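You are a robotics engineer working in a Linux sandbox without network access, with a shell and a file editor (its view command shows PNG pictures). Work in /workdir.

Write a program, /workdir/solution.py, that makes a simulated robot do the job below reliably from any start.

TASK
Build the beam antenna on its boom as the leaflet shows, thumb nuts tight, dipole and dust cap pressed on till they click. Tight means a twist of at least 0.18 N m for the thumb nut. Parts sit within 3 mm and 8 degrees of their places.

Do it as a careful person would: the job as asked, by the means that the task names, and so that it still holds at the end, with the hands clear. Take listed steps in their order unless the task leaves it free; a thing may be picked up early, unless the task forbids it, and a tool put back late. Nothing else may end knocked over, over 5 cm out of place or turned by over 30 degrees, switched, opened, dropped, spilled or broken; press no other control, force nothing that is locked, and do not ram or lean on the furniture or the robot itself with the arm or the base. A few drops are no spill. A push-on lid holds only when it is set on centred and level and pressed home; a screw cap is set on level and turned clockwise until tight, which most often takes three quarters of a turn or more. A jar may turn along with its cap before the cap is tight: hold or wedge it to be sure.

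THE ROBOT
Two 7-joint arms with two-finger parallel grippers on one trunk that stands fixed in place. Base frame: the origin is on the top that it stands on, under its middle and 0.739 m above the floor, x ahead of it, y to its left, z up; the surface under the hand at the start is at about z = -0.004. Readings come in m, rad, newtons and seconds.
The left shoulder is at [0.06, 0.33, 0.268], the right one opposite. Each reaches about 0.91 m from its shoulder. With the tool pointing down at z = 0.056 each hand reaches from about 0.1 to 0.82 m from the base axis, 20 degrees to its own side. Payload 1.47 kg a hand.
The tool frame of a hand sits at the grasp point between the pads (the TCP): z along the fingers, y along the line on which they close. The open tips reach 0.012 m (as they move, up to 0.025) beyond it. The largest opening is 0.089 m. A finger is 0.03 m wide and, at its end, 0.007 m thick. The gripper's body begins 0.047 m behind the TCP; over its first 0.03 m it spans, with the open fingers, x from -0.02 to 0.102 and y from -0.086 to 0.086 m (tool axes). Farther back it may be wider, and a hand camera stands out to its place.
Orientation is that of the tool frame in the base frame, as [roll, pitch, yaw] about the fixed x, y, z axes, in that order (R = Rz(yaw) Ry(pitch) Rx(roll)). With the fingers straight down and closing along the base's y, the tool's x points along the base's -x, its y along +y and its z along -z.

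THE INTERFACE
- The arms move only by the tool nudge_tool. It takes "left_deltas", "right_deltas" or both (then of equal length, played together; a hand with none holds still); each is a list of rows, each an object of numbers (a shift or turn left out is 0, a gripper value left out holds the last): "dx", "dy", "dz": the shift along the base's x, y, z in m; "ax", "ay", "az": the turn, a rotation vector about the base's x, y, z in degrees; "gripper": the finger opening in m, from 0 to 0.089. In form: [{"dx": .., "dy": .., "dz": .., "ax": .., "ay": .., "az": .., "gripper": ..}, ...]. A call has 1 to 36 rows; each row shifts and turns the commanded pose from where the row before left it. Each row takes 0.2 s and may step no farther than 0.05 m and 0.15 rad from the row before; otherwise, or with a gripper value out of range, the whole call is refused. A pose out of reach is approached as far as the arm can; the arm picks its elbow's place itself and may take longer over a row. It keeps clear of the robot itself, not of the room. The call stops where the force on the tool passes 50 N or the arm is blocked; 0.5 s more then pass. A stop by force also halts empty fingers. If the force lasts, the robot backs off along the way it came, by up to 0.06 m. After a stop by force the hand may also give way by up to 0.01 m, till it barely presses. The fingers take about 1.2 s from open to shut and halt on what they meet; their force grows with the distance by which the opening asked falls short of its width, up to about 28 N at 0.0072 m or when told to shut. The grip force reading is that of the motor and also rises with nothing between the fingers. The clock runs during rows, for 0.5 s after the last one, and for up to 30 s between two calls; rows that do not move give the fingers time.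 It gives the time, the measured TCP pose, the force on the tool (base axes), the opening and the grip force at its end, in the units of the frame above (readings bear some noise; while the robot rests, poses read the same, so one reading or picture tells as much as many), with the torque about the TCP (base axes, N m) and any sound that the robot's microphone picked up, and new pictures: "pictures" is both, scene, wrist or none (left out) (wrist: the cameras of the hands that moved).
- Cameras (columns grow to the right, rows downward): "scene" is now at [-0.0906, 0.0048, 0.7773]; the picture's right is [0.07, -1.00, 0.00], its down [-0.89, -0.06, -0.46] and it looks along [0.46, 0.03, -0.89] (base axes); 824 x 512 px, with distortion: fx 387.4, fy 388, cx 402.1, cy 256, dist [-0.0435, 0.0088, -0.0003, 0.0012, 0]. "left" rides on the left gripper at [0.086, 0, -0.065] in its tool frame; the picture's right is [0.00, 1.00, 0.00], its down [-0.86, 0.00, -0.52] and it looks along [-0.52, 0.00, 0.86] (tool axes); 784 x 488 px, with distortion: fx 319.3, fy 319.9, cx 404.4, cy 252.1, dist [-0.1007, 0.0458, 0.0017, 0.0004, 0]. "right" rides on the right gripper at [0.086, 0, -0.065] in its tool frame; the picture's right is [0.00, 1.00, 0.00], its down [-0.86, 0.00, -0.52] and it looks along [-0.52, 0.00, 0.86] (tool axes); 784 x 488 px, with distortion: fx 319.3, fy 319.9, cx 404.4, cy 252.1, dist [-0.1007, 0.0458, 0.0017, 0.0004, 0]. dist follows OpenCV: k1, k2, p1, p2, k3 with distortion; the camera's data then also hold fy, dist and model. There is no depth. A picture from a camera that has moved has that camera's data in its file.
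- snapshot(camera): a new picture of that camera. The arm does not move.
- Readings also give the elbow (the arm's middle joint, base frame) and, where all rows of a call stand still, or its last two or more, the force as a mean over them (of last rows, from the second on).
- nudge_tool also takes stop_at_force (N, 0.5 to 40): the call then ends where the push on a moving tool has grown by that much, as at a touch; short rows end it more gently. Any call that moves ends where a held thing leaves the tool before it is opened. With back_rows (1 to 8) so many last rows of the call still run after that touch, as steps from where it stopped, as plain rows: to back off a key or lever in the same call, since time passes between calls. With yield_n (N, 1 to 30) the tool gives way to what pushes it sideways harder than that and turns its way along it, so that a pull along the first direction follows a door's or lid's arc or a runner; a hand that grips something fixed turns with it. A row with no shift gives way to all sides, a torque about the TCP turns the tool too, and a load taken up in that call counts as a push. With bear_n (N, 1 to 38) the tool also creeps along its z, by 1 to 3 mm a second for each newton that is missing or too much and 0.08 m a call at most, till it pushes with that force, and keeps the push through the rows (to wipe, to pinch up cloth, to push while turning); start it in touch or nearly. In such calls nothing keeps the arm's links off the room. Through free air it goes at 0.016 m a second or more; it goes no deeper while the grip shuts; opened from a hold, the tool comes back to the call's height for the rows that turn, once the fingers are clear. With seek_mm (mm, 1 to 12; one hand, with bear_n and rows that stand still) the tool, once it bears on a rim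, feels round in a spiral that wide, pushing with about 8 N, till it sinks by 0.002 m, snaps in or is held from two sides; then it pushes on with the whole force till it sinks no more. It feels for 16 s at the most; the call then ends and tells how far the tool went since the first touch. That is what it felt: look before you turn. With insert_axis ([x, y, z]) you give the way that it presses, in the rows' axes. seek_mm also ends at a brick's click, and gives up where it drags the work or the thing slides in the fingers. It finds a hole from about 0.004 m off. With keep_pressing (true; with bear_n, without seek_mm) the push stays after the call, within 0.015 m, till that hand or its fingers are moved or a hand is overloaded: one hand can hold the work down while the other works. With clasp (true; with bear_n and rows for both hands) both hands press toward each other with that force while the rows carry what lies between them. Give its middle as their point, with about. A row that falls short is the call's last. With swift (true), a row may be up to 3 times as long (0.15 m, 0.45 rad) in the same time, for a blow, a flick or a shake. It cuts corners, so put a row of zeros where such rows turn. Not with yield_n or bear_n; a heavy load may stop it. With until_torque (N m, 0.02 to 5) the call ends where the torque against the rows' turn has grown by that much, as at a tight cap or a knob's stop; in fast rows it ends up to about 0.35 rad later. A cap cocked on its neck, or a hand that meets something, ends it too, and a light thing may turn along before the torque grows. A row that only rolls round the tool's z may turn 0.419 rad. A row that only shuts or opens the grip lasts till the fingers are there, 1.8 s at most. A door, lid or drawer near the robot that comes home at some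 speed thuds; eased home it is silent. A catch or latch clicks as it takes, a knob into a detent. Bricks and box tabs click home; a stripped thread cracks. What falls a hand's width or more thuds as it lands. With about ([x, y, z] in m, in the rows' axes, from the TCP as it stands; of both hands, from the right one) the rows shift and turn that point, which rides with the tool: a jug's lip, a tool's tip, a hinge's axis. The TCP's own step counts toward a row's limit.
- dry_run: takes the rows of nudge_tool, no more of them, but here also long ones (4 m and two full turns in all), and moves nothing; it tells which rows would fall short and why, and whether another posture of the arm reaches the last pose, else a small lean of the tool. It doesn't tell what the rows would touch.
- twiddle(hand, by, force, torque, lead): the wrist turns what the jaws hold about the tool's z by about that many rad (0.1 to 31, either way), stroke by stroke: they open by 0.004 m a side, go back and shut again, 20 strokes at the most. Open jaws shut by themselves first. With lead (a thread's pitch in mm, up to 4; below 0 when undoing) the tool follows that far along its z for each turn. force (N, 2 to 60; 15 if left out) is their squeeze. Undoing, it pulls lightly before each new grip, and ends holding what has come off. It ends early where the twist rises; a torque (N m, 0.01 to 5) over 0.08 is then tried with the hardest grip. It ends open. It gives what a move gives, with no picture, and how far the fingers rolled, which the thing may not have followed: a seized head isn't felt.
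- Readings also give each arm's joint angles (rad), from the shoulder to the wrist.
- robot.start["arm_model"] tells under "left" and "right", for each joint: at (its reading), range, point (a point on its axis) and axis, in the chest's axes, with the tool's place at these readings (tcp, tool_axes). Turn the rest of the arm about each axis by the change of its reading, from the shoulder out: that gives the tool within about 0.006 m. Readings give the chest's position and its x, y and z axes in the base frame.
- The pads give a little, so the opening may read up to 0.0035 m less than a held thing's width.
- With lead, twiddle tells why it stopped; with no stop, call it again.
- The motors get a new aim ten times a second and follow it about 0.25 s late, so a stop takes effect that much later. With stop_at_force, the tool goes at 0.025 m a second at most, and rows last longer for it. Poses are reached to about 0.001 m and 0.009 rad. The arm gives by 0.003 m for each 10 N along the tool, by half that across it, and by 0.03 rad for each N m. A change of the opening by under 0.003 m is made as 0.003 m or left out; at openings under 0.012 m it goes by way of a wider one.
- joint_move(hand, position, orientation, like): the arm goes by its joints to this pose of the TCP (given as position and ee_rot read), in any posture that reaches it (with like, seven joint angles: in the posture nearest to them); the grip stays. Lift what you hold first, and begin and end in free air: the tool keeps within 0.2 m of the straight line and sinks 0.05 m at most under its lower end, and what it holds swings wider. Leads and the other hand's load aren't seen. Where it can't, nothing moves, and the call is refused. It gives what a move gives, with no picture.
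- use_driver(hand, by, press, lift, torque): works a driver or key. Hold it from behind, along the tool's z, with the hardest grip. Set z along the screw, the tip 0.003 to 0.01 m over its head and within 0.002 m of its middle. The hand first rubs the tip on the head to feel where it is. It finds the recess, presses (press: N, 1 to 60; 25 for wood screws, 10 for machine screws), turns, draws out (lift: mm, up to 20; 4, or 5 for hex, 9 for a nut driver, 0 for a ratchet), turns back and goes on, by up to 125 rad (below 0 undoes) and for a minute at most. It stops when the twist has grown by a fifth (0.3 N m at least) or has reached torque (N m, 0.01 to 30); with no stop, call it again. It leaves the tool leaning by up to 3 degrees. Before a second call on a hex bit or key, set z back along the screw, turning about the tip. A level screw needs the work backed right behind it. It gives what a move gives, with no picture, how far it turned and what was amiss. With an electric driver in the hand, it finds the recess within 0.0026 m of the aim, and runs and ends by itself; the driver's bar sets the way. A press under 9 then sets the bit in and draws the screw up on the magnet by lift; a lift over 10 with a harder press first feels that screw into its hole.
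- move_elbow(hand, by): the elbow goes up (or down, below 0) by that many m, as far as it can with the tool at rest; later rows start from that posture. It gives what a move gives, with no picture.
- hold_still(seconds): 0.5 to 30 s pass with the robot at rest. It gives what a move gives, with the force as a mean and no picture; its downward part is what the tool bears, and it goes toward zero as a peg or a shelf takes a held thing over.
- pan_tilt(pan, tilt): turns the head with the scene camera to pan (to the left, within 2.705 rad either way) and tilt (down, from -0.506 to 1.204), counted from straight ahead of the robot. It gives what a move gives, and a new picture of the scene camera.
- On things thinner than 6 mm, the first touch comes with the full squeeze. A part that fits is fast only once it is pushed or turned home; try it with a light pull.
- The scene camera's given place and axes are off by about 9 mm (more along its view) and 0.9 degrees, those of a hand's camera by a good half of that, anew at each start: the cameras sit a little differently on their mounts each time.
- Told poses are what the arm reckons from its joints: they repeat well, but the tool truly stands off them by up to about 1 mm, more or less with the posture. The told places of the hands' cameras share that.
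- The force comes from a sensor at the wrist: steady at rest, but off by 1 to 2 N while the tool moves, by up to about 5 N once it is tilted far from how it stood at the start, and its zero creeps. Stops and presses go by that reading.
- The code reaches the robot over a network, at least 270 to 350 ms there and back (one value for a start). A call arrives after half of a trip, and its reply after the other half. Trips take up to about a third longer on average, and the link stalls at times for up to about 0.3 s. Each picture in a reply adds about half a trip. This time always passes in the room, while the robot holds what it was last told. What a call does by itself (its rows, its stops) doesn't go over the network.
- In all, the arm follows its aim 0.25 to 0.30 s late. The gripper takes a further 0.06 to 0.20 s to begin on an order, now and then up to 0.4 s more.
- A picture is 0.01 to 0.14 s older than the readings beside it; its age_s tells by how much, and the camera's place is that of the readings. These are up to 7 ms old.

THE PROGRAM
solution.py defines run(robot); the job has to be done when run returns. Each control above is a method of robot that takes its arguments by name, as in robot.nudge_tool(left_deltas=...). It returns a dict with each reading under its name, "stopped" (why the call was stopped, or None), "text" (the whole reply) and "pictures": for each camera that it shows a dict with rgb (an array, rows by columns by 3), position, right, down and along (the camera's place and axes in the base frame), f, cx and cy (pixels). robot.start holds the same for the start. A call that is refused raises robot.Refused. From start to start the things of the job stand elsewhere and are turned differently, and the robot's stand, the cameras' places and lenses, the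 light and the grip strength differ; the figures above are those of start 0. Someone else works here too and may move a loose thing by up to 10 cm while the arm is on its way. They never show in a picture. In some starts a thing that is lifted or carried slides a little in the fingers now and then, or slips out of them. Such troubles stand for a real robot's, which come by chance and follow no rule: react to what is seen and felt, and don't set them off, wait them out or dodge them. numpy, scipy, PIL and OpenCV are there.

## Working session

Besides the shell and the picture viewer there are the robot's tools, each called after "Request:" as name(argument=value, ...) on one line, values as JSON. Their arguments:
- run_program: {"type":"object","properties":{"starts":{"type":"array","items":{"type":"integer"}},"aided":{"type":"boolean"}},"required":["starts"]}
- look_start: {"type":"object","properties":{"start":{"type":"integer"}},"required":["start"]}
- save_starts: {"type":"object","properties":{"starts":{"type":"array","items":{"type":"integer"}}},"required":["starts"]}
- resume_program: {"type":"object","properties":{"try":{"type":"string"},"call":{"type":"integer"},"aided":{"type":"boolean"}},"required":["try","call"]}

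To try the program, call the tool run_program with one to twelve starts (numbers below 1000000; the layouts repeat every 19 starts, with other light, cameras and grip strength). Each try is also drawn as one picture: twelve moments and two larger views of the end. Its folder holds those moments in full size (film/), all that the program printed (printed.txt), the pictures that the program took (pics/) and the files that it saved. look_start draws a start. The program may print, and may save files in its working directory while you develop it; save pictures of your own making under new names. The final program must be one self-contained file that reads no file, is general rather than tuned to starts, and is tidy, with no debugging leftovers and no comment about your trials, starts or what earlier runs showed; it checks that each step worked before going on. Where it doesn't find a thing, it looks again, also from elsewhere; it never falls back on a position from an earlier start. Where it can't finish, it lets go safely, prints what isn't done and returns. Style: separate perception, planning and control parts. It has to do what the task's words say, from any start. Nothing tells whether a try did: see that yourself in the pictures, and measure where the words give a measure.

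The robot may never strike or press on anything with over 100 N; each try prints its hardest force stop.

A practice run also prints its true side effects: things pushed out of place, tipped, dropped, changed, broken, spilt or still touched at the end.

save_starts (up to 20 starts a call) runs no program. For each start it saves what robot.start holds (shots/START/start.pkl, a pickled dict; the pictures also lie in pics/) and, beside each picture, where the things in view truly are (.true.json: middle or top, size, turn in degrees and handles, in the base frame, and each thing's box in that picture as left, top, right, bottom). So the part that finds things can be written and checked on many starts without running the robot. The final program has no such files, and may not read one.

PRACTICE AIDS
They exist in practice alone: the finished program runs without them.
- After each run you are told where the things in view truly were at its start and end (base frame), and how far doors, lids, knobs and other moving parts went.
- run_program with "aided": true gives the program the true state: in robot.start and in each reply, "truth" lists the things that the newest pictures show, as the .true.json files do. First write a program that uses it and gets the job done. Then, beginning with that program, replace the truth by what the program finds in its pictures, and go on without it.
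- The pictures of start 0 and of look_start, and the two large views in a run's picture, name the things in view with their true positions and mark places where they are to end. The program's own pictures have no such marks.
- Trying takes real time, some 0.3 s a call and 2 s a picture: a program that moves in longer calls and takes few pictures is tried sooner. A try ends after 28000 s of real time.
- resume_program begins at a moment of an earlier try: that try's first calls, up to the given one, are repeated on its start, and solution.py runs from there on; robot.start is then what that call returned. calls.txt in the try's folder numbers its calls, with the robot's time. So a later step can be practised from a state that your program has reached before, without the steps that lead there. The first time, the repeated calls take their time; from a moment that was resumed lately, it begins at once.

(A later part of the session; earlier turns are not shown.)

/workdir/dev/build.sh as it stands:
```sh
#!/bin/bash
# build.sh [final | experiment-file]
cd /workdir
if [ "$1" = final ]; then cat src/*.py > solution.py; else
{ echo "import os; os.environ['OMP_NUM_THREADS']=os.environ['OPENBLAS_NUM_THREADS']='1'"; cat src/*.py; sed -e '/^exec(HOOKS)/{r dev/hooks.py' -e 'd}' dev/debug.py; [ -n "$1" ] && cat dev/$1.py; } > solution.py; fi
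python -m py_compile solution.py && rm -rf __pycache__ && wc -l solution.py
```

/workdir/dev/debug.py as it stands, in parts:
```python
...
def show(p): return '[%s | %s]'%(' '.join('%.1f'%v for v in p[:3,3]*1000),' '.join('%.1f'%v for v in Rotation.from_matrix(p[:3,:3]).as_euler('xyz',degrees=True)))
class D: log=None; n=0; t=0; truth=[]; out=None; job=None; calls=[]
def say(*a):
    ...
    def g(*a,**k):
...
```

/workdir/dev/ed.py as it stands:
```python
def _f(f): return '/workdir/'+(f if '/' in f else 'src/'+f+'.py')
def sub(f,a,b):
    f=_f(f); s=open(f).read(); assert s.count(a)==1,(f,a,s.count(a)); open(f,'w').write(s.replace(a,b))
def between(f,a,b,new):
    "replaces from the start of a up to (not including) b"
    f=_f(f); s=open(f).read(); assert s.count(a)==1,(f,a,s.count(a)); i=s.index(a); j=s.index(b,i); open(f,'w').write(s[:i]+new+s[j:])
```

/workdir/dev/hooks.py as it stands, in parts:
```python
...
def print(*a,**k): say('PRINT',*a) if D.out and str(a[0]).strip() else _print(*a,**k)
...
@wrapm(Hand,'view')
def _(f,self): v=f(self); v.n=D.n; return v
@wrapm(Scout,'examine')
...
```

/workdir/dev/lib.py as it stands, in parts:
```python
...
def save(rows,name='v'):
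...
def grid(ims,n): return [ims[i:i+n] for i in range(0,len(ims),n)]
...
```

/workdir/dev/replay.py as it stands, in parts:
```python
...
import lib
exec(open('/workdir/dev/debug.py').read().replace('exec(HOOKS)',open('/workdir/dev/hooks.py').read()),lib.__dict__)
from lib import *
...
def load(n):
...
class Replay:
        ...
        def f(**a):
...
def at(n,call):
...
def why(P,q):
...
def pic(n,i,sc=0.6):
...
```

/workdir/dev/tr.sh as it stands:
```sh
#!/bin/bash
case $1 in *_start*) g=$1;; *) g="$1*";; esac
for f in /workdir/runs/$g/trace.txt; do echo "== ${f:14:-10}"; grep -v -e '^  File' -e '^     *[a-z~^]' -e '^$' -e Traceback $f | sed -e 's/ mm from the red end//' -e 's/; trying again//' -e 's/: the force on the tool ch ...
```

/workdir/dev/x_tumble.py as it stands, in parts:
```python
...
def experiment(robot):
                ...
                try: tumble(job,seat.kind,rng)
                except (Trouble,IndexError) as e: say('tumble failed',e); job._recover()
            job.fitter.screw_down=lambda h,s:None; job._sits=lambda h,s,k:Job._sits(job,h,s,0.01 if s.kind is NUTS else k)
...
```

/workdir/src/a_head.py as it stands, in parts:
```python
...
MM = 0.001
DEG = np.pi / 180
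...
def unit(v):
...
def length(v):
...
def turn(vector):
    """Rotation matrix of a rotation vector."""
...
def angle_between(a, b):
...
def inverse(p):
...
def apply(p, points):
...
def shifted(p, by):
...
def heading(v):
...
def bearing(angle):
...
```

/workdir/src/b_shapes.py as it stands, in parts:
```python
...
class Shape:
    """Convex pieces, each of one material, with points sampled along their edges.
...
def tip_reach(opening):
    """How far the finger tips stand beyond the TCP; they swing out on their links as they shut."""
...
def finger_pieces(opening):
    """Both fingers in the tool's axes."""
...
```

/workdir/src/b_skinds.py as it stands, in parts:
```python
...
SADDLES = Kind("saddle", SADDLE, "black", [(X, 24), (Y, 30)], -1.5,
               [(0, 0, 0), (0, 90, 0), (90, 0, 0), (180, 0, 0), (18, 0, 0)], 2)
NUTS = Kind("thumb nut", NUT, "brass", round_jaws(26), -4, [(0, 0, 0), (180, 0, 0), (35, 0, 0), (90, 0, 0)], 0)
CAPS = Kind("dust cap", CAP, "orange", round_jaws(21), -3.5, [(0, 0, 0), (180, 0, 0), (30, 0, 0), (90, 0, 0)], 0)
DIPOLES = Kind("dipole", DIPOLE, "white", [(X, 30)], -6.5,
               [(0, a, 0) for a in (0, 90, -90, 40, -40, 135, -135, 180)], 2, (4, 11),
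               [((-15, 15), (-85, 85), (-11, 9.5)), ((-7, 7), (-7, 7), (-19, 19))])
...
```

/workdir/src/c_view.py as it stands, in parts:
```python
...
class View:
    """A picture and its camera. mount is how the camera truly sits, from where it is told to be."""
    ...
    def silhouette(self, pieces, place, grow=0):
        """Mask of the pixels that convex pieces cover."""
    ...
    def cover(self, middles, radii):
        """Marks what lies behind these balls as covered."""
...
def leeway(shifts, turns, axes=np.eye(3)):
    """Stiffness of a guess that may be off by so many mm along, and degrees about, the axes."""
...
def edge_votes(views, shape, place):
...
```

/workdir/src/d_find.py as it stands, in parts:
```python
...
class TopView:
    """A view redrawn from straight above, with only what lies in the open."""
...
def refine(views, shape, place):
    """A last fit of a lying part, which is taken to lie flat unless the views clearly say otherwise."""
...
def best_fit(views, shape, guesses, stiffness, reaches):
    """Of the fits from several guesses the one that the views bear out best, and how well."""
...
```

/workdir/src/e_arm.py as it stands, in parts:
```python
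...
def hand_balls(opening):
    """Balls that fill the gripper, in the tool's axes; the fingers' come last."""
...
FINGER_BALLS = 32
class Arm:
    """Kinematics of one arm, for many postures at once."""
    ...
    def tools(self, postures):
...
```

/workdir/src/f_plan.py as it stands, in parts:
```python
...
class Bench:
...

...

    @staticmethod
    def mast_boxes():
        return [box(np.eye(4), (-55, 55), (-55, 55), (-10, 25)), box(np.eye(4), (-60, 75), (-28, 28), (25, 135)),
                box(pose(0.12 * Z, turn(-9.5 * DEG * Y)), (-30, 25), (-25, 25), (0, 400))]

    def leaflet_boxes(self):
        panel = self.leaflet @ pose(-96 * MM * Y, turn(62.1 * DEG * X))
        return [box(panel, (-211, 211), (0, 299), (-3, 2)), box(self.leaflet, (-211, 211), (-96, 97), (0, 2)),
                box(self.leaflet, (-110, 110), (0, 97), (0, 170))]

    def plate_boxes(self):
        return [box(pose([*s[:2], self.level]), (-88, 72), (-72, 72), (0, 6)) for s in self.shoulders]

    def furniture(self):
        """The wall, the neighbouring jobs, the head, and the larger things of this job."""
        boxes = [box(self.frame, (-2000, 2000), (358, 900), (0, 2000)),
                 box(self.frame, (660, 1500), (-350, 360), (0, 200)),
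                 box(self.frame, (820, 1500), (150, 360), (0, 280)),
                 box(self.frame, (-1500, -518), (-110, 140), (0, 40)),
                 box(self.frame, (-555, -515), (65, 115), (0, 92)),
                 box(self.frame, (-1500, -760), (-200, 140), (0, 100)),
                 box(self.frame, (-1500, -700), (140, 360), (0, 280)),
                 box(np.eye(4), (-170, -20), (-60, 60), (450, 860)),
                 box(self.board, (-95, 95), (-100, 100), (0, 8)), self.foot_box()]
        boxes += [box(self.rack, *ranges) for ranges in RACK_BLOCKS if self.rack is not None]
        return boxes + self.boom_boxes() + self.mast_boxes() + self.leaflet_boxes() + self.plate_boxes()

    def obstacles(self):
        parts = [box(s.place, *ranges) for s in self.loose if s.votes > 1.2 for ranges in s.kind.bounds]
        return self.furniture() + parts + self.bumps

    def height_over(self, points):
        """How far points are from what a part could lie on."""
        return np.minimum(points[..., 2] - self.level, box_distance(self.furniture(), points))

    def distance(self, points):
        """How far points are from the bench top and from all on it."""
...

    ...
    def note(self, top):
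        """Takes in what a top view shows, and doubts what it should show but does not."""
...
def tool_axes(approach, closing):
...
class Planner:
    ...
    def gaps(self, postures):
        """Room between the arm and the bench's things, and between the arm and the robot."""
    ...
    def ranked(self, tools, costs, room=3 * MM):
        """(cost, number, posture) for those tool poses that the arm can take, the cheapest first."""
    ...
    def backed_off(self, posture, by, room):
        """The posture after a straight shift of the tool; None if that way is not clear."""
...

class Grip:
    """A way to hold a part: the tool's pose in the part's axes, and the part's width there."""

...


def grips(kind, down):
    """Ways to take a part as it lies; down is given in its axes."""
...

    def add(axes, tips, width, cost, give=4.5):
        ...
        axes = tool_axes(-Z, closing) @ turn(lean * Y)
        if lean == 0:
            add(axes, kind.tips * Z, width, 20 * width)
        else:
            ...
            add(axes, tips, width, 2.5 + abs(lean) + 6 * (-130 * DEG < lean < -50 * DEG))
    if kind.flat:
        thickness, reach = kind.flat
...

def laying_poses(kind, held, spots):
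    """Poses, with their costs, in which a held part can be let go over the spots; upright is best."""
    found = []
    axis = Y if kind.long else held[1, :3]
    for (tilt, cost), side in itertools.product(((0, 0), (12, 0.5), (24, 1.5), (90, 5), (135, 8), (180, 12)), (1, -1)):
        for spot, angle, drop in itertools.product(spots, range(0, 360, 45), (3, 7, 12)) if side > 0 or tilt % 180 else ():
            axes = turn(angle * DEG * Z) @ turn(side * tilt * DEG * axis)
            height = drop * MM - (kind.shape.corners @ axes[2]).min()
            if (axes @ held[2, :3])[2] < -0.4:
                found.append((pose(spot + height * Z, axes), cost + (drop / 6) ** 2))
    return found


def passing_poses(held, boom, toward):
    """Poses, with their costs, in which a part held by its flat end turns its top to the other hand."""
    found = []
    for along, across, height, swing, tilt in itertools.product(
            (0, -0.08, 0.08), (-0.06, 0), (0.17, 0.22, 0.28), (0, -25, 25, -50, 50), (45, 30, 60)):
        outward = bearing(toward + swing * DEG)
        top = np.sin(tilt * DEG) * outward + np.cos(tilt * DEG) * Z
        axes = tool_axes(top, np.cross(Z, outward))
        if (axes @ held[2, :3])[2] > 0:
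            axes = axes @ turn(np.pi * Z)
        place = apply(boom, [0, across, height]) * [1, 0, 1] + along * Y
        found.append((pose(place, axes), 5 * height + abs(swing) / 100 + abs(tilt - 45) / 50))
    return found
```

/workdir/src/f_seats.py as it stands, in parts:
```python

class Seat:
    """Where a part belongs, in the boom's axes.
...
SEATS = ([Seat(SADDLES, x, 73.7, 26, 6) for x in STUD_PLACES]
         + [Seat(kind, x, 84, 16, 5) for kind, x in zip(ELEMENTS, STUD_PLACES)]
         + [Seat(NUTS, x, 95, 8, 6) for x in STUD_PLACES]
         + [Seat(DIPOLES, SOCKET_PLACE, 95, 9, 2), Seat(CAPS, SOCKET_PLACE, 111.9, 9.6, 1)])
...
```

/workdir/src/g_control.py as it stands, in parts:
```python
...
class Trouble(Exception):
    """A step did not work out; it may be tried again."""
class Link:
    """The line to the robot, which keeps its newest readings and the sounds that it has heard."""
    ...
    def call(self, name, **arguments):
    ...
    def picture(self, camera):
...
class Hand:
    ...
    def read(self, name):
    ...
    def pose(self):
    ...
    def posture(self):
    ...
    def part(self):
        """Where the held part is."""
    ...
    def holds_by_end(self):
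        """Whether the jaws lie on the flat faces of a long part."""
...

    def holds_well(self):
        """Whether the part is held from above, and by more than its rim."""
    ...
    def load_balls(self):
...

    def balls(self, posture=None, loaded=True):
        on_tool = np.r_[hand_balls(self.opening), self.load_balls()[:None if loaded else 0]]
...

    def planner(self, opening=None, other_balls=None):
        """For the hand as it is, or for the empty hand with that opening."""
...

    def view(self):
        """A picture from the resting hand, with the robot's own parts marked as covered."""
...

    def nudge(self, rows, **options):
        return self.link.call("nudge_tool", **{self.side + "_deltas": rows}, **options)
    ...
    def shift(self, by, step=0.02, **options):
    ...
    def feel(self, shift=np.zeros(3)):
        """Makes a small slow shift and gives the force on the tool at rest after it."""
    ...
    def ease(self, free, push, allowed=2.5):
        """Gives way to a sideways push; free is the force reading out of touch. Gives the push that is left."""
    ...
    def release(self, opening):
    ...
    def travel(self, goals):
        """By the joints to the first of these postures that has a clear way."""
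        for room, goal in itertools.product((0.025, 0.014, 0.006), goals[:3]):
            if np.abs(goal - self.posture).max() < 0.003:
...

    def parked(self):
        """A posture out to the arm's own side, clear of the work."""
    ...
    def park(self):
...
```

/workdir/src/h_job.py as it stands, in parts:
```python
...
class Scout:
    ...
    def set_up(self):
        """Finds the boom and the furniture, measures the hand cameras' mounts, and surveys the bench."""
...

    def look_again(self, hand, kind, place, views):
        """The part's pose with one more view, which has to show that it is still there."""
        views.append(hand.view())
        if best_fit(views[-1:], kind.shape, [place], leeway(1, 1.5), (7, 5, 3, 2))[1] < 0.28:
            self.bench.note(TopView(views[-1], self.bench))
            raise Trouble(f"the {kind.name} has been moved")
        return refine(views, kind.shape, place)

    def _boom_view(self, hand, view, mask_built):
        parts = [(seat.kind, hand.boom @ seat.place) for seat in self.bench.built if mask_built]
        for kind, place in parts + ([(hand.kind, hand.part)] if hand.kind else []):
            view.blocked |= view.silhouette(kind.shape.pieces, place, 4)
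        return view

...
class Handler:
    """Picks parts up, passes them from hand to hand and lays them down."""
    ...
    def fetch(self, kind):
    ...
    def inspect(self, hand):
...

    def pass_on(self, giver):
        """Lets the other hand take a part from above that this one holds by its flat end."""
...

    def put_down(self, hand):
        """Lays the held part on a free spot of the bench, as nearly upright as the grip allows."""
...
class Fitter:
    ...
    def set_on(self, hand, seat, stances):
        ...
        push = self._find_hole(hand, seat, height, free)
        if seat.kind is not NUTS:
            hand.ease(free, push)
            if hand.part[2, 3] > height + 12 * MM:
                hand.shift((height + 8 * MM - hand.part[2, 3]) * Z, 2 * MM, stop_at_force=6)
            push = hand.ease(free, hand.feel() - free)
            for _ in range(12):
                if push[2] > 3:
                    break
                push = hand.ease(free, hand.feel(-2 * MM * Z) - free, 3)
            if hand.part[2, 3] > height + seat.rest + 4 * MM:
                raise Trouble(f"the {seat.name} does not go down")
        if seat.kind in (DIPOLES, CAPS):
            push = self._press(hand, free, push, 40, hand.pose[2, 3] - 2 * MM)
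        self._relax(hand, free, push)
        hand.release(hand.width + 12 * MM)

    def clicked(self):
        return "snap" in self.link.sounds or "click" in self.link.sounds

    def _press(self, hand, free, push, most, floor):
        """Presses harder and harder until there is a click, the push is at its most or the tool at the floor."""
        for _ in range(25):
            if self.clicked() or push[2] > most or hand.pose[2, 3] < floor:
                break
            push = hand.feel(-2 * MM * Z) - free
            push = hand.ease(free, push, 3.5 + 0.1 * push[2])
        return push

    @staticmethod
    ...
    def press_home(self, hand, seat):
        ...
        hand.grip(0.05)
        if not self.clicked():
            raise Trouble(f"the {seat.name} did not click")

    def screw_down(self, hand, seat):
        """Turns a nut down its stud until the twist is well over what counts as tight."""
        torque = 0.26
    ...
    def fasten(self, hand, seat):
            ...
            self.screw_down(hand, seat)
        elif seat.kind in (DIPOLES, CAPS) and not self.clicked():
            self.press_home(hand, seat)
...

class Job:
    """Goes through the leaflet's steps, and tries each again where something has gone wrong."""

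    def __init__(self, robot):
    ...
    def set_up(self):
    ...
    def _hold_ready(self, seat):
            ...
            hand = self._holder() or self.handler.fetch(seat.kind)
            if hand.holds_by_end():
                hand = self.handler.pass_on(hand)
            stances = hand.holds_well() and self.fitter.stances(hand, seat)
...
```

```bash
cd /workdir/dev; python calls.py 020_start39 93 96;python calls.py 020_start39 614 622 | grep -v 'hold_s'; python - <<'E'
from replay import *
n='020_start39'; L=load(n)
J=at(n,620); h=J.hands[1]; P=h.planner(); print(h.posture,show(h.pose),P.gaps(h.posture[None]),why(P,h.posture)); print(J.hands[0].posture)
for c in (575,580,584,588):
    q=np.array(L[c][1]['like']); print(c,q,np.array(L[c][1]['position'])*1000)
save(grid([pic(n,72,.55),pic(n,92,.55),pic(n,98,.55)],3))
E
W=120 ./tr.sh 020_start39 605 720 | grep -v identify | head -12
```

```text
93 nudge  | [347.7 233.9  34.5] F [0.16, -0.7, 0.02] o4.4  
94 nudge dz4.0 | [347.3 234.1  38.5] F [0.5, -0.3, -0.5] o4.4  
95 nudge dx6.0 dy10.4 | [353.5 244.5  38.7] F [0.0, -0.3, -0.5] o4.4  
96 nudge dx-0.3 dy-0.1 dz46.0 ax-0.4 ay0.1 az-0.2 | [354.  244.9  85. ] F [0.3, -0.3, -0.7] o4.4  
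614 nudge dz4.0 | [128.9  -9.   32.3] F [0.3, 0.3, -0.6] o20.8  
615 nudge dx12.8 dy4.8 dz44.1 ax0.0 ay0.5 az-0.0 | [142.7  -3.5  76. ] F [0.2, 0.2, -0.5] o20.8  
617 snapshot
618 joint_move joint_move was refused: it found no way there; nothing moved
619 joint_move joint_move was refused: it found no way there; nothing moved
620 joint_move joint_move was refused: it found no way there; nothing moved
622 joint  | [ 269.8 -139.8   85.1] F [0.4, 0.3, -0.7] o20.8  
[ 1.09 -0.04  0.13  2.56  0.29  0.82  0.67] [142.7 -3.4 75.9 | 179.9 15.6 18.5] (array([0.04]), array([0.14])) obst 24 [0.01 0.   0.08] ball 99 link 7 gap 42.3
[-0.89 -0.7  -0.01  2.4  -0.01  1.44  1.22]
575 [ 1.2   0.01  0.    2.47 -0.06  1.18 -0.07] [169.65  82.25  84.41]
580 [ 0.97 -0.03  0.    2.53  0.24  1.13  0.29] [174.16  85.67  84.41]
584 [ 0.97 -0.03  0.    2.53  0.24  1.13  0.29] [174.16  85.67  84.41]
588 [ 1.1  -0.59  0.    2.95  0.79  0.63  1.54] [144.6   30.16 136.43]
== 020_start39
617 1155 inspect [-0.1 -0.1 -0. ] sup 0.85 open 20.8 err [0.5 0.4 0.8] yaw 61.0 tilt 179
617 1155 ## put_down right
618 1155 REFUSED joint_move was refused: it found no way there; nothing moved
619 1155 REFUSED joint_move was refused: it found no way there; nothing moved
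620 1155 REFUSED joint_move was refused: it found no way there; nothing moved
620 1155 !! put_down right TROUBLE the right arm has no clear way
621 1159 PRINT the right arm has no clear way
621 1159 ## put_down right
624 1171 > {'stop_at_force': 3} z32.6 F [0.3, 0.3, -0.5] stopped in row 12 (right hand) TOUCH
634 1188 take right grip(w21 lean165 c5.7) slant 15 spare 16
646 1207 inspect [0. 0. 0.] sup 0.66 open 20.0 err [ 0.1 -0.5 1. ] yaw 171.0 tilt 180
```

View /workdir/pics/v.png

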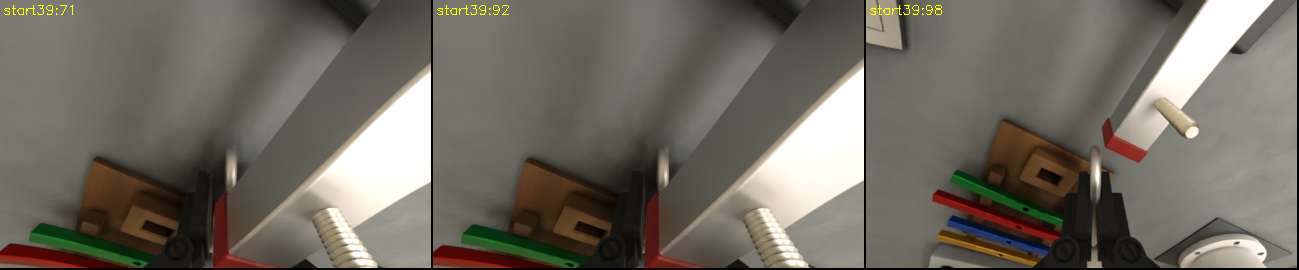

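```bash
cd /workdir/dev; cat > t_ref.py <<'E'
from replay import *
rows=[]
for n in sorted(glob.glob('/workdir/runs/0[12]*_*')):
    n=os.path.basename(n)
    if int(n[:3])<17: continue
    L=load(n); st=dict(L[0][2]); arms={s:Arm(st['arm_model'][s],np.array(st['chest position'])) for s in('left','right')}; prev=None
    for i,(name,a,r) in enumerate(L):
        if name=='joint_move':
            s=a['hand']; q0=np.array(st[s+'_joint angles']); q=np.array(a['like']); ref=isinstance(r,str)
            if not(ref and prev is not None and np.allclose(prev,q)):
                T=arms[s].tools(np.linspace(q0,q,9)); sl=np.arccos(-T[:,2,2].clip(-1,1))/DEG
                held=st[s+'_finger_force']>8 and st[s+'_opening']<0.031
                up=T[0,2,:3]; tilt=np.arccos((T[:,2,:3]@up).clip(-1,1))/DEG
                rows.append((ref,held,T[0,2,3]*1000,T[-1,2,3]*1000,T[:,2,3].min()*1000,sl[0],sl[-1],tilt.max(),tilt[-1],abs(q-q0)[6],q0[5]*q[5]<0,int(n[:3]),i))
            prev=q
        if not isinstance(r,str): st.update(r)
R=np.array(rows,float); np.set_printoptions(precision=1)
print(len(R),R[:,1].sum()); print(R[R[:,0]>0]); H=R[(R[:,0]==0)&(R[:,1]>0)]; print(H[np.argsort(-(H[:,7]-H[:,8]))[:8]]); print(H[np.argsort(-H[:,9])[:6]]); print(R[(R[:,0]==0)&(R[:,10]>0)][:4])
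E
python t_ref.py
```

```text
4922 703.0
[[   1.     1.    61.   283.    61.    45.2    0.5   44.8   44.8    0.     0.    18.   627. ]
 [   1.     0.   261.8  261.9  261.8   25.    25.     4.6    0.1    1.2    0.    18.   375. ]
 [   1.     0.   261.5  261.9  261.5   25.    25.     4.6    0.2    1.2    0.    18.   433. ]
 [   1.     0.   261.5  261.9  261.5   25.    25.     5.5    0.2    1.3    0.    18.   434. ]
 [   1.     0.   262.4  261.9  261.9   25.    25.     4.6    0.2    1.2    0.    18.   492. ]
 [   1.     0.   261.9  261.9  261.9   24.8   25.     3.5    0.2    0.9    0.    18.   496. ]
 [   1.     0.   262.3  261.9  261.9   25.    25.     4.6    0.1    1.2    0.    18.   836. ]
 [   1.     0.   312.1  220.   220.     0.2   45.    44.8   44.8    1.3    0.    19.   794. ]
 [   1.     0.   312.1  220.   220.     0.2   45.    44.8   44.8    1.3    0.    19.   802. ]
 [   1.     0.   318.1  283.9  283.9    2.5   10.    12.5   12.5    0.1    0.    19.  1669. ]
 [   1.     1.    73.3   77.4   65.6   15.    50.9   65.8   65.8    2.6    0.    20.   491. ]
 [   1.     1.    75.7  139.9   75.7    0.1   44.9   44.9   44.9    1.1    1.    20.   202. ]
 [   1.     1.    76.5   77.5   69.    15.4   63.1   78.5   78.5    3.6    0.    20.   449. ]
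 [   1.     1.    76.5   77.5   62.6   15.4   63.1   78.5   78.5    3.7    0.    20.   453. ]
 [   1.     1.    76.5   77.5   69.    15.4   63.1   78.5   78.5    3.6    0.    20.   461. ]
 [   1.     1.    76.5   77.5   65.8   15.4   63.1   78.5   78.5    3.7    0.    20.   465. ]
 [   1.     1.    73.8   84.4   73.8   15.    29.9   44.8   44.8    2.8    0.    20.   575. ]
 [   1.     1.   131.8   84.4   84.4   14.9   29.9   44.8   44.8    2.4    0.    20.   580. ]
 [   1.     1.    75.9   85.2   75.9   15.6   29.9   45.5   45.5    3.2    0.    20.   618. ]
 [   1.     1.    78.4   82.7   70.6    0.2   45.2   45.    45.     3.3    0.    20.   703. ]
 [   1.     1.    78.4   82.7   66.7    0.2   45.2   45.    45.     3.6    0.    20.   707. ]
 [   1.     1.    78.4   82.7   64.2    0.2   45.2   45.    45.     3.4    0.    20.   711. ]
 [   1.     1.    85.2   80.6   79.9    5.    20.    15.5   15.     4.9    0.    20.   722. ]
 [   1.     1.   251.   176.9  176.9   33.6   45.2   16.7   16.7    0.2    1.    20.   205. ]
 [   1.     1.   251.   136.9  136.9   33.6   45.2   16.7   16.7    0.6    1.    20.   206. ]
 [   1.     1.   249.6  176.9  176.9   33.4   45.2   16.9   16.9    0.2    1.    20.   209. ]
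 [   1.     1.   249.6  136.9  136.9   33.4   45.2   16.9   16.9    0.6    1.    20.   210. ]
 [   1.     1.    71.   146.4   71.    30.4   60.    90.4   90.4    2.8    0.    20.   425. ]
 [   1.     1.    71.    86.4   69.9   30.4   60.    90.4   90.4    2.9    0.    20.   426. ]]
[[  0.    1.   73.4 208.2  73.4  29.9  29.8  22.9   0.3   2.5   0.   19.   78. ]
 [  0.    1.   83.1 152.1  83.1   0.2   0.2  15.1   0.    1.1   0.   20.  790. ]
 [  0.    1.  283.8  48.3  48.3   0.4  45.2  59.2  45.6   2.7   0.   20.  463. ]
 [  0.    1.   84.4 150.   84.4   0.2   0.1  10.3   0.3   0.3   0.   17.  122. ]
 [  0.    1.   58.5 283.   58.5  45.1   0.5  55.2  45.5   2.3   0.   20.  760. ]
 [  0.    1.   73.3 200.7  73.3  30.7  30.1   9.3   0.6   1.4   0.   19.  230. ]
 [  0.    1.  294.9 206.7 206.7  44.9  66.   28.6  21.1   0.8   0.   19.  807. ]
 [  0.    1.   72.  282.9  72.    0.1   0.5   7.7   0.4   0.9   0.   19.  303. ]]
[[  0.    1.   77.1 202.3  77.1   0.   45.   44.9  44.9   4.7   0.   20.  466. ]
 [  0.    1.  318.1  77.4  77.4   2.5  45.   45.7  45.7   4.3   0.   20.  702. ]
 [  0.    1.  204.3 175.8 175.8   0.1  45.   45.1  45.1   4.2   0.   20.   81. ]
 [  0.    1.  176.3 179.4 171.8   0.8  45.   44.7  44.7   3.5   0.   19.  691. ]
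 [  0.    1.  192.5 266.3 192.5  44.9  44.9  89.9  89.9   3.5   0.   20.  419. ]
 [  0.    1.   72.3 201.7  72.3  29.9  55.5  85.4  85.4   3.2   0.   18.  562. ]]
[[  0.    1.   69.1 245.6  64.4  30.3  54.8  85.2  85.2   0.1   1.   18.  760. ]
 [  0.    0.  144.8 229.4 144.8  52.7  30.   24.5  24.5   0.    1.   18.  780. ]
 [  0.    1.   75.7  79.9  50.3   0.1  44.9  44.9  44.9   0.9   1.   20.  203. ]
 [  0.    0.  129.  102.5  97.   45.    5.   40.   40.    0.3   1.   20.  210. ]]
```

```bash
cd /workdir/dev; sed -n '/^def support/,/^def /p' ../src/c_view.py | head -6; python - <<'E'
from ed import *
between('f_plan','''        if lean == 0:
            add(axes, kind.tips''','''    if kind.flat:''','''        aside = np.clip(14 * np.sin(lean), -7, 7) * MM * axes[:, 0]
        if lean == 0:
            add(axes, kind.tips * Z, width, 20 * width)
        elif abs(lean) > FROM_BELOW:
            add(axes, kind.shape.pieces[0].mean(0) + 3 * MM * axes[:, 2] + aside, width, 5 + 2 * (np.pi - abs(lean)))
        else:
            tips = min(-kind.tips + MM, 4 * MM) * axes[:, 2] + aside
            add(axes, tips, width, 2.5 + abs(lean) + (0 if -50 * DEG < lean < 95 * DEG else 6))
''')
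sub('f_plan','''class Grip:''','''FROM_BELOW = 128 * DEG


class Grip:''')
between('f_plan','''def laying_poses''','''class Seat''' if 0 else '''def passing_poses''','''def laying_poses(kind, held, spots):
    """Poses, with their costs, in which a held part can be let go over the spots; upright is best."""
    found = []
    axis = Y if kind.long else held[1, :3]
    for tilt, cost in ((0, 0), (12, 0.5), (-12, 0.5), (24, 1.5), (-24, 1.5), (90, 5), (-90, 5), (180, 6)):
        for spot, angle, drop in itertools.product(spots, range(0, 360, 45), (3, 7)):
            axes = turn(angle * DEG * Z) @ turn(tilt * DEG * axis)
            height = drop * MM - (kind.shape.corners @ axes[2]).min()
            if (axes @ held[2, :3])[2] < -0.4:
                found.append((pose(spot + height * Z, axes), cost + drop / 5))
    return found


def taking_grips(kind, held, width):
    """Ways for the other hand to take a part that is held by its flat end, or from below."""
    giver = inverse(held)
    if kind.long and abs(held[1, 2]) > 0.5:
        return [min((g for g in grips(kind, -Z) if g.tool[1, 0] * giver[1, 3] < 0), key=lambda g: g.cost)]
    if kind.long:
        return [min((g for g in grips(kind, edge) if g.tool[1, 3] * giver[1, 0] < -0.02), key=lambda g: g.cost)
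                for edge in (X, -X)]
    # The fingers come aslant, so that just their corners go in between the jaws that hold the part.
    reached = apply(giver, [[x, 0, tip_reach(width)] for x in (-0.013, 0.013)])[:, 2].max()
    corner = max(reached - width / 2 + 3.5 * MM, -4.5 * MM) * Z
    found = []
    for closing in np.outer((1, -1), unit(np.cross(Z, giver[:3, 1]))):
        across = max(kind.jaws, key=lambda jaws: jaws[0] @ closing)[1]
        axes = tool_axes(-Z, closing) @ turn(45 * DEG * Y)
        found.append(Grip(pose(corner - axes @ [-0.015, 0, tip_reach(across)], axes), across, 0))
    return found


''')
s=open('/workdir/src/f_plan.py').read(); s=s[:s.index('def passing_poses')]+'''def meetings(options, held, boom, toward):
    """Where two hands can both hold a part: the taker's grip, its tool's pose, the giver's, and a cost."""
    found = []
    for grip, swing, slant, roll in itertools.product(options, (0, -25, 25, -50, 50), (30, 45, 60, 75), range(4)):
        outward = bearing(toward + swing * DEG)
        back = np.sin(slant * DEG) * outward + np.cos(slant * DEG) * Z
        taker = pose(axes=tool_axes(-back, np.cross(Z, outward)) @ turn(roll * np.pi / 2 * Z))
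        giver = taker @ inverse(grip.tool) @ inverse(held)
        cost = abs(swing) / 100 + (slant * DEG) ** 2 + angle_between(giver[:3, 2], -Z) ** 2
        for along, across, height in itertools.product((0, -0.08, 0.08), (-0.1, -0.04, 0.03), (0.17, 0.22, 0.28)):
            place = apply(boom, [0, across, height]) * [1, 0, 1] + along * Y
            if giver[2, 2] < 0.1:
                found.append((grip, shifted(taker, place), shifted(giver, place), cost + 5 * height))
    return found
'''
open('/workdir/src/f_plan.py','w').write(s)
sub('g_control','''    def holds_well(self):''','''    def holds_from_below(self):
        return angle_between(self.held[:3, 2], -Z) > FROM_BELOW

    def holds_well(self):''')
between('g_control','''    def balls(self''','''    def planner''','''    def balls(self, posture=None, with_fingers=True):
        on_tool = hand_balls(self.opening)
        on_tool = np.r_[on_tool, self.load_balls()] if with_fingers else on_tool[:-FINGER_BALLS]
        middles, radii, _ = self.arm.balls(self.posture if posture is None else posture, on_tool)
        return middles[0], radii

''')
between('g_control','''    def view(self):''','''    def nudge''','''    def view(self, depth=np.inf):
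        """A picture from the resting hand, with the robot's own parts up to that depth marked as covered."""
        self.link.call("hold_still", seconds=0.5)
        view = View(self.link.picture(self.side), self.mount)
        fingers = [corners * MM for corners, _ in finger_pieces(self.opening)]
        view.blocked = view.silhouette(fingers, self.pose, 4)
        middles, radii = self.balls()
        view.cover(middles[:18], radii[:18])
        middles, radii = self.other.balls()
        view.cover(middles, radii * (length(middles - view.eye) < depth))
        return view

''')
between('g_control','''        for room, goal in itertools.product((0.025''','''    def parked''','''        for room, goal in itertools.product((0.025, 0.014, 0.006, 0.07), goals[:3]):
            if np.abs(goal - self.posture).max() < 0.003:
                return
            way = self.planner().way(goal, room)
            if way is not None and all(self._joint_move(posture) for posture in way):
                return
        raise Trouble(f"the {self.side} arm has no clear way")

    def _joint_move(self, posture, splits=2):
        """Whether the arm got there; a move that is refused is tried again in halves."""
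        tool = self.arm.tools(posture)[0]
        try:
            reply = self.link.call("joint_move", hand=self.side, position=tool[:3, 3].tolist(), like=posture.tolist(),
                                   orientation=Rotation.from_matrix(tool[:3, :3]).as_euler("xyz").tolist())
        except Trouble:
            halves = (self.posture + posture) / 2, posture
            return splits > 0 and all(self._joint_move(half, splits - 1) for half in halves)
        if reply["stopped"]:
            raise Trouble(f"the {self.side} arm stopped: {reply['stopped']}")
        return True

''')
between('h_job','''    def look_again(''','''    def _boom_view''','''    def look_again(self, hand, kind, place, views):
        """The part's pose with one more view, which must not show that it has gone from where it lay."""
        views.append(hand.view(length(place[:3, 3] - (hand.pose @ hand.camera)[:3, 3])))
        if len(edge_votes(views[-1:], kind.shape, place)) < 25:
            return place
        if best_fit(views[-1:], kind.shape, [place], leeway(1, 1.5), (7, 5, 3, 2))[1] > 0.28:
            return refine(views, kind.shape, place)
        if hand.other.kind:
            return place
        self.bench.note(TopView(views[-1], self.bench))
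        raise Trouble(f"the {kind.name} has been moved")

''')
between('h_job','''    def pass_on(''','''    def put_down''','''    @staticmethod
    def _plan_meeting(giver):
        """The giver's posture, and the other hand's grip, its opening before it and its posture to start from."""
        taker = giver.other
        options = taking_grips(giver.kind, giver.held, giver.width)
        opening = options[0].width + 20 * MM
        toward = heading(taker.arm.shoulder - giver.arm.shoulder)
        chosen, taking, giving, costs = zip(*meetings(options, giver.held, giver.boom, toward))
        alone = taker.planner(opening, giver.balls(giver.parked()))
        taker_costs = {i: cost for cost, i, _ in reversed(alone.ranked(taking, costs, 0.02))}
        both = [(cost + taker_costs[i] - costs[i], i, posture)
                for cost, i, posture in giver.planner().ranked(giving, costs, 0.02) if i in taker_costs]
        for _, i, posture in sorted(both, key=lambda b: b[0])[:40]:
            planner = taker.planner(opening, giver.balls(posture, with_fingers=False))
            for _, _, there in planner.ranked([taking[i]], [0], 0.02):
                start = planner.backed_off(there, -0.06 * taking[i][:3, 2], 0.02)
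                if start is not None:
                    return posture, chosen[i], opening, start
        raise Trouble("the hands cannot meet")

    def pass_on(self, giver):
        """Lets the other hand take the part from another side; gives that hand."""
        taker = giver.other
        taker.park()
        posture, *plan = self._plan_meeting(giver)
        giver.travel([posture])
        self.inspect(giver)
        self._take(taker, giver.kind, giver.part, [], *plan)
        giver.release(giver.width + 14 * MM)
        giver.shift(giver.pose[:3, :3] @ [0.02, 0, -0.06], 0.01)
        giver.park()
        self.inspect(taker)
        return taker

''')
sub('h_job','''            if hand.holds_by_end():
                hand = self.handler.pass_on(hand)''','''            while hand.holds_by_end() or hand.holds_from_below():
                hand = self.handler.pass_on(hand)''')
between('h_job','''        if seat.kind is not NUTS:
            hand.ease(free, push)''','''    def _press(''','''        if seat.kind is not NUTS:
            push = self._lower(hand, free, push, height + (0 if seat.kind in PUSH_FITS else 4.2 * MM))
            if hand.part[2, 3] > height + seat.rest + 4 * MM:
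                raise Trouble(f"the {seat.name} does not go down")
        if seat.kind in PUSH_FITS:
            push = self._press(hand, free, push, 36 if seat.kind.long else 26, hand.pose[2, 3] - 2 * MM)
        self._relax(hand, free, push)
        hand.release(hand.width + 12 * MM)

    @staticmethod
    def _lower(hand, free, push, floor):
        """Lets the part down along its mate until it bears or is at the floor's height; gives the push on it."""
        hand.ease(free, push)
        if hand.part[2, 3] > floor + 8 * MM:
            hand.shift((floor + 4 * MM - hand.part[2, 3]) * Z, 2 * MM, stop_at_force=6)
        push = hand.ease(free, hand.feel() - free)
        for _ in range(12):
            if push[2] > 3 or hand.part[2, 3] < floor:
                break
            push = hand.ease(free, hand.feel(-2 * MM * Z) - free, 3)
        return push

    def clicked(self):
        """Whether the part has been heard to go home more often than to come off."""
        heard = self.link.sounds.count
        return heard("snap") + heard("click") > heard("pop")

''')
sub('h_job','''height + (0 if seat.kind in PUSH_FITS else 4.2 * MM))''','''height + (-4 if seat.kind in PUSH_FITS else 4.2) * MM)''')
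between('h_job','''        if not self.clicked():
            raise Trouble(f"the {seat.name} did not click")''','''
    def screw_down''','')
between('h_job','''        elif seat.kind in (DIPOLES, CAPS) and not''','''

class Job''','''        elif seat.kind in PUSH_FITS and not self.clicked():
            self.press_home(hand, seat)
        hand.shift(-0.045 * hand.pose[:3, 2], 0.01)
        if seat.kind in PUSH_FITS and not self.clicked():
            raise Trouble(f"the {seat.name} did not click")
''')
open('/workdir/src/b_skinds.py','a').write('PUSH_FITS = DIPOLES, CAPS\n')
sub('dev/hooks.py','def _(f,self): v=f(self); v.n=D.n','def _(f,self,*a): v=f(self,*a); v.n=D.n')
E
cat > t_meet.py <<'E'
from replay import *
J=at('020_start39',195)
for side in (1,0):
  h=J.hands[side]
  if side==0: J=at('020_start39',574); h=J.hands[0]
  for kind in (CAPS,NUTS,SADDLES,DIPOLES,'end'):
    if kind=='end': kind=DIPOLES; g=min([g for g in grips(kind,X) if g.width<.01],key=lambda g:g.cost)
    else: g=min(grips(kind,Z),key=lambda g:g.cost)
    h.kind,h.held,h.width=kind,inverse(g.tool),g.width; t=time.time()
    q,grip,o,s=Handler._plan_meeting(h); T=h.arm.tools(q)[0]; U=T@h.held@grip.tool
    A=Shape(finger_pieces(g.width-.0008)); B=Shape(finger_pieces(grip.width-.0008))
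    gap=A.distance(apply(inverse(T)@U,np.r_[B.points,B.corners])).min()
    print(kind.name,'%.1fs'%(time.time()-t),q,s,T[:3,3],T[:3,2],U[:3,2],'gap %.1f'%(gap/MM))
E
python t_meet.py
```

```text
def support(views, shape, place):
    """The share of a shape's outline that the views bear out."""
    votes = edge_votes(views, shape, place)
    return votes.sum() / (len(votes) + 3)


dust cap 0.8s [ 0.27 -0.35  0.    2.81  1.61  1.2   2.28] [ 0.39 -0.54  0.    2.76  1.33  0.97  1.11] [ 0.33 -0.05  0.22] [-0.    0.97 -0.26] [-0.   -0.87 -0.5 ] gap 2.7
thumb nut 0.7s [ 0.06 -0.29  0.    2.58  1.19  1.19  2.51] [ 0.42 -0.07  0.    2.51  1.72  1.1   0.72] [ 0.4  -0.12  0.23] [ 0.    0.87 -0.5 ] [-0.   -0.97 -0.26] gap 2.6
saddle 0.7s [ 0.06 -0.29  0.    2.58  1.19  1.2   2.51] [ 0.42 -0.07  0.    2.51  1.72  1.1   0.72] [ 0.4  -0.12  0.23] [ 0.    0.87 -0.5 ] [-0.   -0.97 -0.26] gap 3.1
dipole 2.8s [ 0.62 -0.3   0.    2.68  1.25  0.65  2.76] [ 0.46 -0.24  0.    2.51  1.08  0.8  -0.31] [ 0.34 -0.03  0.17] [ 0.    0.71 -0.71] [-0.   -0.71 -0.71] gap 25.8
dipole 1.2s [ 1.03 -0.22  0.    2.65  1.54  0.37  2.77] [ 0.26 -0.61  0.    2.8   0.97  0.98 -0.33] [0.27 0.06 0.17] [-0.    0.71 -0.71] [-0.   -0.71 -0.71] gap 25.8
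dust cap 0.7s [ 0.55 -0.06  0.    2.69  1.94  1.08 -1.08] [ 0.04 -0.48  0.    2.84  1.21  1.18  0.87] [ 0.33 -0.03  0.17] [-0.   -0.97 -0.26] [-0.    0.87 -0.5 ] gap 2.7
thumb nut 0.6s [ 0.56 -0.05  0.    2.69  1.95  1.07 -1.08] [ 0.04 -0.48  0.    2.84  1.21  1.18  0.87] [ 0.33 -0.04  0.17] [ 0.   -0.97 -0.26] [-0.    0.87 -0.5 ] gap 2.6
saddle 0.7s [ 0.56 -0.06  0.    2.69  1.94  1.07 -1.08] [ 0.04 -0.48  0.    2.84  1.21  1.18  0.87] [ 0.33 -0.03  0.17] [ 0.   -0.97 -0.26] [-0.    0.87 -0.5 ] gap 3.1
dipole 2.7s [ 0.74 -0.02  0.    2.4   1.3   0.57 -0.34] [ 0.25 -0.61  0.    2.8   0.97  0.98  2.82] [ 0.38 -0.05  0.17] [-0.   -0.71 -0.71] [-0.    0.71 -0.71] gap 25.8
dipole 1.2s [0.79 0.   0.   2.34 0.75 0.54 0.19] [ 0.04 -0.48  0.    2.84  1.21  1.18  2.44] [ 0.38 -0.06  0.17] [-0.   -0.5  -0.87] [ 0.    0.87 -0.5 ] gap 25.8
```

```bash
cd /workdir; cat > dev/x_flip.py <<'E'

def invert(job,kind):
    H=job.handler; hand=H.fetch(kind)
    if hand.holds_by_end(): hand=H.pass_on(hand)
    c=kind.shape.pieces[0].mean(0)
    hand.held=hand.held@pose(2*c,turn(np.pi*hand.held[1,:3]))
    H.inspect=lambda h:None; job.scout.look_again=lambda h,k,p,v:p
    try:
        while hand.holds_by_end() or hand.holds_from_below(): hand=H.pass_on(hand)
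        H.put_down(hand)
    finally: del H.inspect, job.scout.look_again
    say('TUMBLED',kind.name)
def experiment(robot):
    job=Job(robot); job.set_up()
    job.fitter.screw_down=lambda h,s:None; job._sits=lambda h,s,k:Job._sits(job,h,s,0.01 if s.kind is NUTS else k)
    for i in (0,4,8,12,13):
        if D.t>1200: break
        seat=SEATS[i]
        try:
            if i!=4:
                try: invert(job,seat.kind)
                except (Trouble,IndexError) as e: say('tumble failed',e); job._recover(); job.finish()
            job.build(seat)
        except Trouble as e:
            say('FAILED',e); job.finish()
    job.finish()
_c=Link.call
def _lim(self,*a,**k):
    if D.t>1500: raise RuntimeError('time')
    return _c(self,*a,**k)
Link.call=_lim
E
dev/build.sh x_flip
```

```text
2366 solution.py
```

Request:
run_program(starts=[26,29,33], aided=true)

```text
start 26: the program ran to its end; ended at 800 s after 441 calls; force stops 0; side effects: none; picture: runs/021_start26/film.png
truly, at the start (base frame, m): element saddle middle [0.112, -0.059, 0.007], turned -101.0 degrees; red element middle [0.481, 0.357, 0.019], turned -117.0 degrees; element saddle middle [0.41, -0.419, 0.015], turned -163.0 degrees; gold element middle [0.515, 0.425, 0.019], turned -117.0 degrees; element saddle middle [0.258, -0.508, 0.007], turned 138.0 degrees; green element middle [0.464, 0.323, 0.019], turned -117.0 degrees; element saddle middle [0.451, -0.08, 0.007], turned 161.0 degrees; blue element middle [0.498, 0.391, 0.019], turned -117.0 degrees; thumb nut middle [0.061, -0.217, 0.004], turned -20.0 degrees; thumb nut middle [0.426, -0.175, 0.004], turned -57.0 degrees; thumb nut middle [0.425, -0.49, 0.004], turned 62.0 degrees; thumb nut middle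 [0.266, -0.241, 0.012], turned -119.0 degrees; loop dipole middle [0.444, 0.282, 0.027], turned -117.0 degrees; dust cap middle [0.11, -0.262, 0.004], turned -126.0 degrees; antenna leaflet middle [0.603, -0.022, 0.129], turned -97.0 degrees; antenna boom middle [0.351, 0.008, 0.045], turned -97.0 degrees
truly, at the end (base frame, m): element saddle middle [0.373, 0.17, 0.07], turned -98.0 degrees; red element middle [0.372, 0.169, 0.081], turned -97.0 degrees; element saddle middle [0.41, -0.419, 0.015], turned -163.0 degrees; gold element middle [0.515, 0.425, 0.019], turned -117.0 degrees; element saddle middle [0.258, -0.508, 0.007], turned 138.0 degrees; green element middle [0.464, 0.323, 0.019], turned -117.0 degrees; element saddle middle [0.451, -0.08, 0.007], turned 161.0 degrees; blue element middle [0.498, 0.391, 0.019], turned -117.0 degrees; thumb nut middle [0.373, 0.169, 0.098], turned -136.0 degrees; thumb nut middle [0.426, -0.175, 0.004], turned -57.0 degrees; thumb nut middle [0.425, -0.49, 0.004], turned 62.0 degrees; thumb nut middle [0.266, -0.241, 0.012], turned -119.0 degrees; loop dipole middle [0.363, 0.095, 0.091], turned 83.0 degrees; dust cap middle [0.11, -0.262, 0.004], turned -126.0 degrees; steward radio middle [0.254, -0.715, 0.075], turned -95.0 degrees; steward radio middle [0.145, -0.701, 0.075], turned -99.0 degrees

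start 29: the program ran to its end; ended at 987 s after 581 calls; force stops 0; side effects: none; picture: runs/021_start29/film.png
truly, at the start (base frame, m): element saddle middle [0.4, -0.111, 0.004], turned -161.0 degrees; red element middle [0.164, 0.17, 0.015], turned -63.0 degrees; element saddle middle [0.5, -0.512, 0.008], turned 84.0 degrees; gold element middle [0.13, 0.237, 0.015], turned -63.0 degrees; element saddle middle [0.572, -0.375, 0.004], turned 53.0 degrees; green element middle [0.182, 0.136, 0.015], turned -63.0 degrees; element saddle middle [0.386, -0.445, 0.012], turned -101.0 degrees; blue element middle [0.147, 0.203, 0.015], turned -63.0 degrees; thumb nut middle [0.218, -0.276, 0.0], turned 87.0 degrees; thumb nut middle [0.315, -0.453, 0.008], turned 64.0 degrees; thumb nut middle [0.23, -0.446, 0.0], turned 85.0 degrees; thumb nut middle [0.252, -0.528, 0.0], turned 133.0 degrees; loop dipole middle [0.202, 0.095, 0.024], turned -63.0 degrees; dust cap middle [0.43, -0.284, 0.001], turned 35.0 degrees; antenna leaflet middle [0.555, -0.123, 0.126], turned -86.0 degrees; parts board middle [0.382, -0.478, -0.003], turned -83.0 degrees
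truly, at the end (base frame, m): element saddle middle [0.298, -0.007, 0.067], turned 96.0 degrees; red element middle [0.193, 0.575, 0.031], turned 179.0 degrees; element saddle middle [0.5, -0.512, 0.008], turned 84.0 degrees; gold element middle [0.13, 0.237, 0.015], turned -63.0 degrees; element saddle middle [0.572, -0.375, 0.004], turned 53.0 degrees; green element middle [0.182, 0.136, 0.015], turned -63.0 degrees; element saddle middle [0.386, -0.445, 0.012], turned -101.0 degrees; blue element middle [0.147, 0.203, 0.015], turned -63.0 degrees; thumb nut middle [0.298, -0.007, 0.094], turned -22.0 degrees; thumb nut middle [0.315, -0.453, 0.008], turned 64.0 degrees; thumb nut middle [0.23, -0.446, 0.0], turned 85.0 degrees; thumb nut middle [0.252, -0.528, 0.0], turned 133.0 degrees; loop dipole middle [0.306, -0.082, 0.088], turned -84.0 degrees; dust cap middle [0.306, -0.082, 0.105], turned -18.0 degrees; teal channel crystal middle [0.22, 0.539, 0.019], turned -81.0 degrees; blade fuse middle [0.274, 0.544, 0.017], turned -84.0 degrees

start 33: the program ran to its end; ended at 1168 s after 685 calls; force stops 0; side effects: none; picture: runs/021_start33/film.png
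truly, at the start (base frame, m): element saddle middle [0.48, -0.299, 0.01], turned -65.0 degrees; red element middle [0.267, 0.26, 0.021], turned -88.0 degrees; element saddle middle [0.192, -0.233, 0.01], turned 102.0 degrees; gold element middle [0.264, 0.336, 0.021], turned -88.0 degrees; element saddle middle [0.162, -0.408, 0.01], turned 115.0 degrees; green element middle [0.269, 0.222, 0.021], turned -88.0 degrees; element saddle middle [0.5, -0.512, 0.014], turned -99.0 degrees; blue element middle [0.266, 0.298, 0.021], turned -88.0 degrees; thumb nut middle [0.575, -0.365, 0.006], turned -178.0 degrees; thumb nut middle [0.474, -0.243, 0.006], turned -38.0 degrees; thumb nut middle [0.174, -0.338, 0.006], turned 54.0 degrees; loop dipole middle [0.271, 0.176, 0.03], turned -88.0 degrees; dust cap middle [0.393, -0.524, 0.015], turned 79.0 degrees; parts board middle [0.399, -0.438, 0.003], turned -90.0 degrees; antenna boom middle [0.376, -0.106, 0.047], turned -90.0 degrees; element rest middle [0.268, 0.251, 0.009], turned -88.0 degrees
truly, at the end (base frame, m): element saddle middle [0.48, -0.299, 0.01], turned -65.0 degrees; red element middle [0.375, 0.056, 0.083], turned -87.0 degrees; element saddle middle [0.375, 0.056, 0.073], turned 92.0 degrees; gold element middle [0.264, 0.336, 0.021], turned -88.0 degrees; element saddle middle [0.162, -0.408, 0.01], turned 115.0 degrees; green element middle [0.269, 0.222, 0.021], turned -88.0 degrees; element saddle middle [0.5, -0.512, 0.014], turned -99.0 degrees; blue element middle [0.266, 0.298, 0.021], turned -88.0 degrees; thumb nut middle [0.575, -0.365, 0.006], turned -178.0 degrees; thumb nut middle [0.474, -0.243, 0.006], turned -38.0 degrees; thumb nut middle [0.107, -0.438, 0.006], turned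 -54.0 degrees; thumb nut middle [0.375, 0.057, 0.1], turned 1.0 degrees; loop dipole middle [0.375, -0.018, 0.094], turned 91.0 degrees; dust cap middle [0.375, -0.018, 0.111], turned 86.0 degrees; orange link plug middle [0.301, 0.546, 0.022], turned -90.0 degrees; black link plug middle [0.301, 0.606, 0.022], turned -90.0 degrees
```

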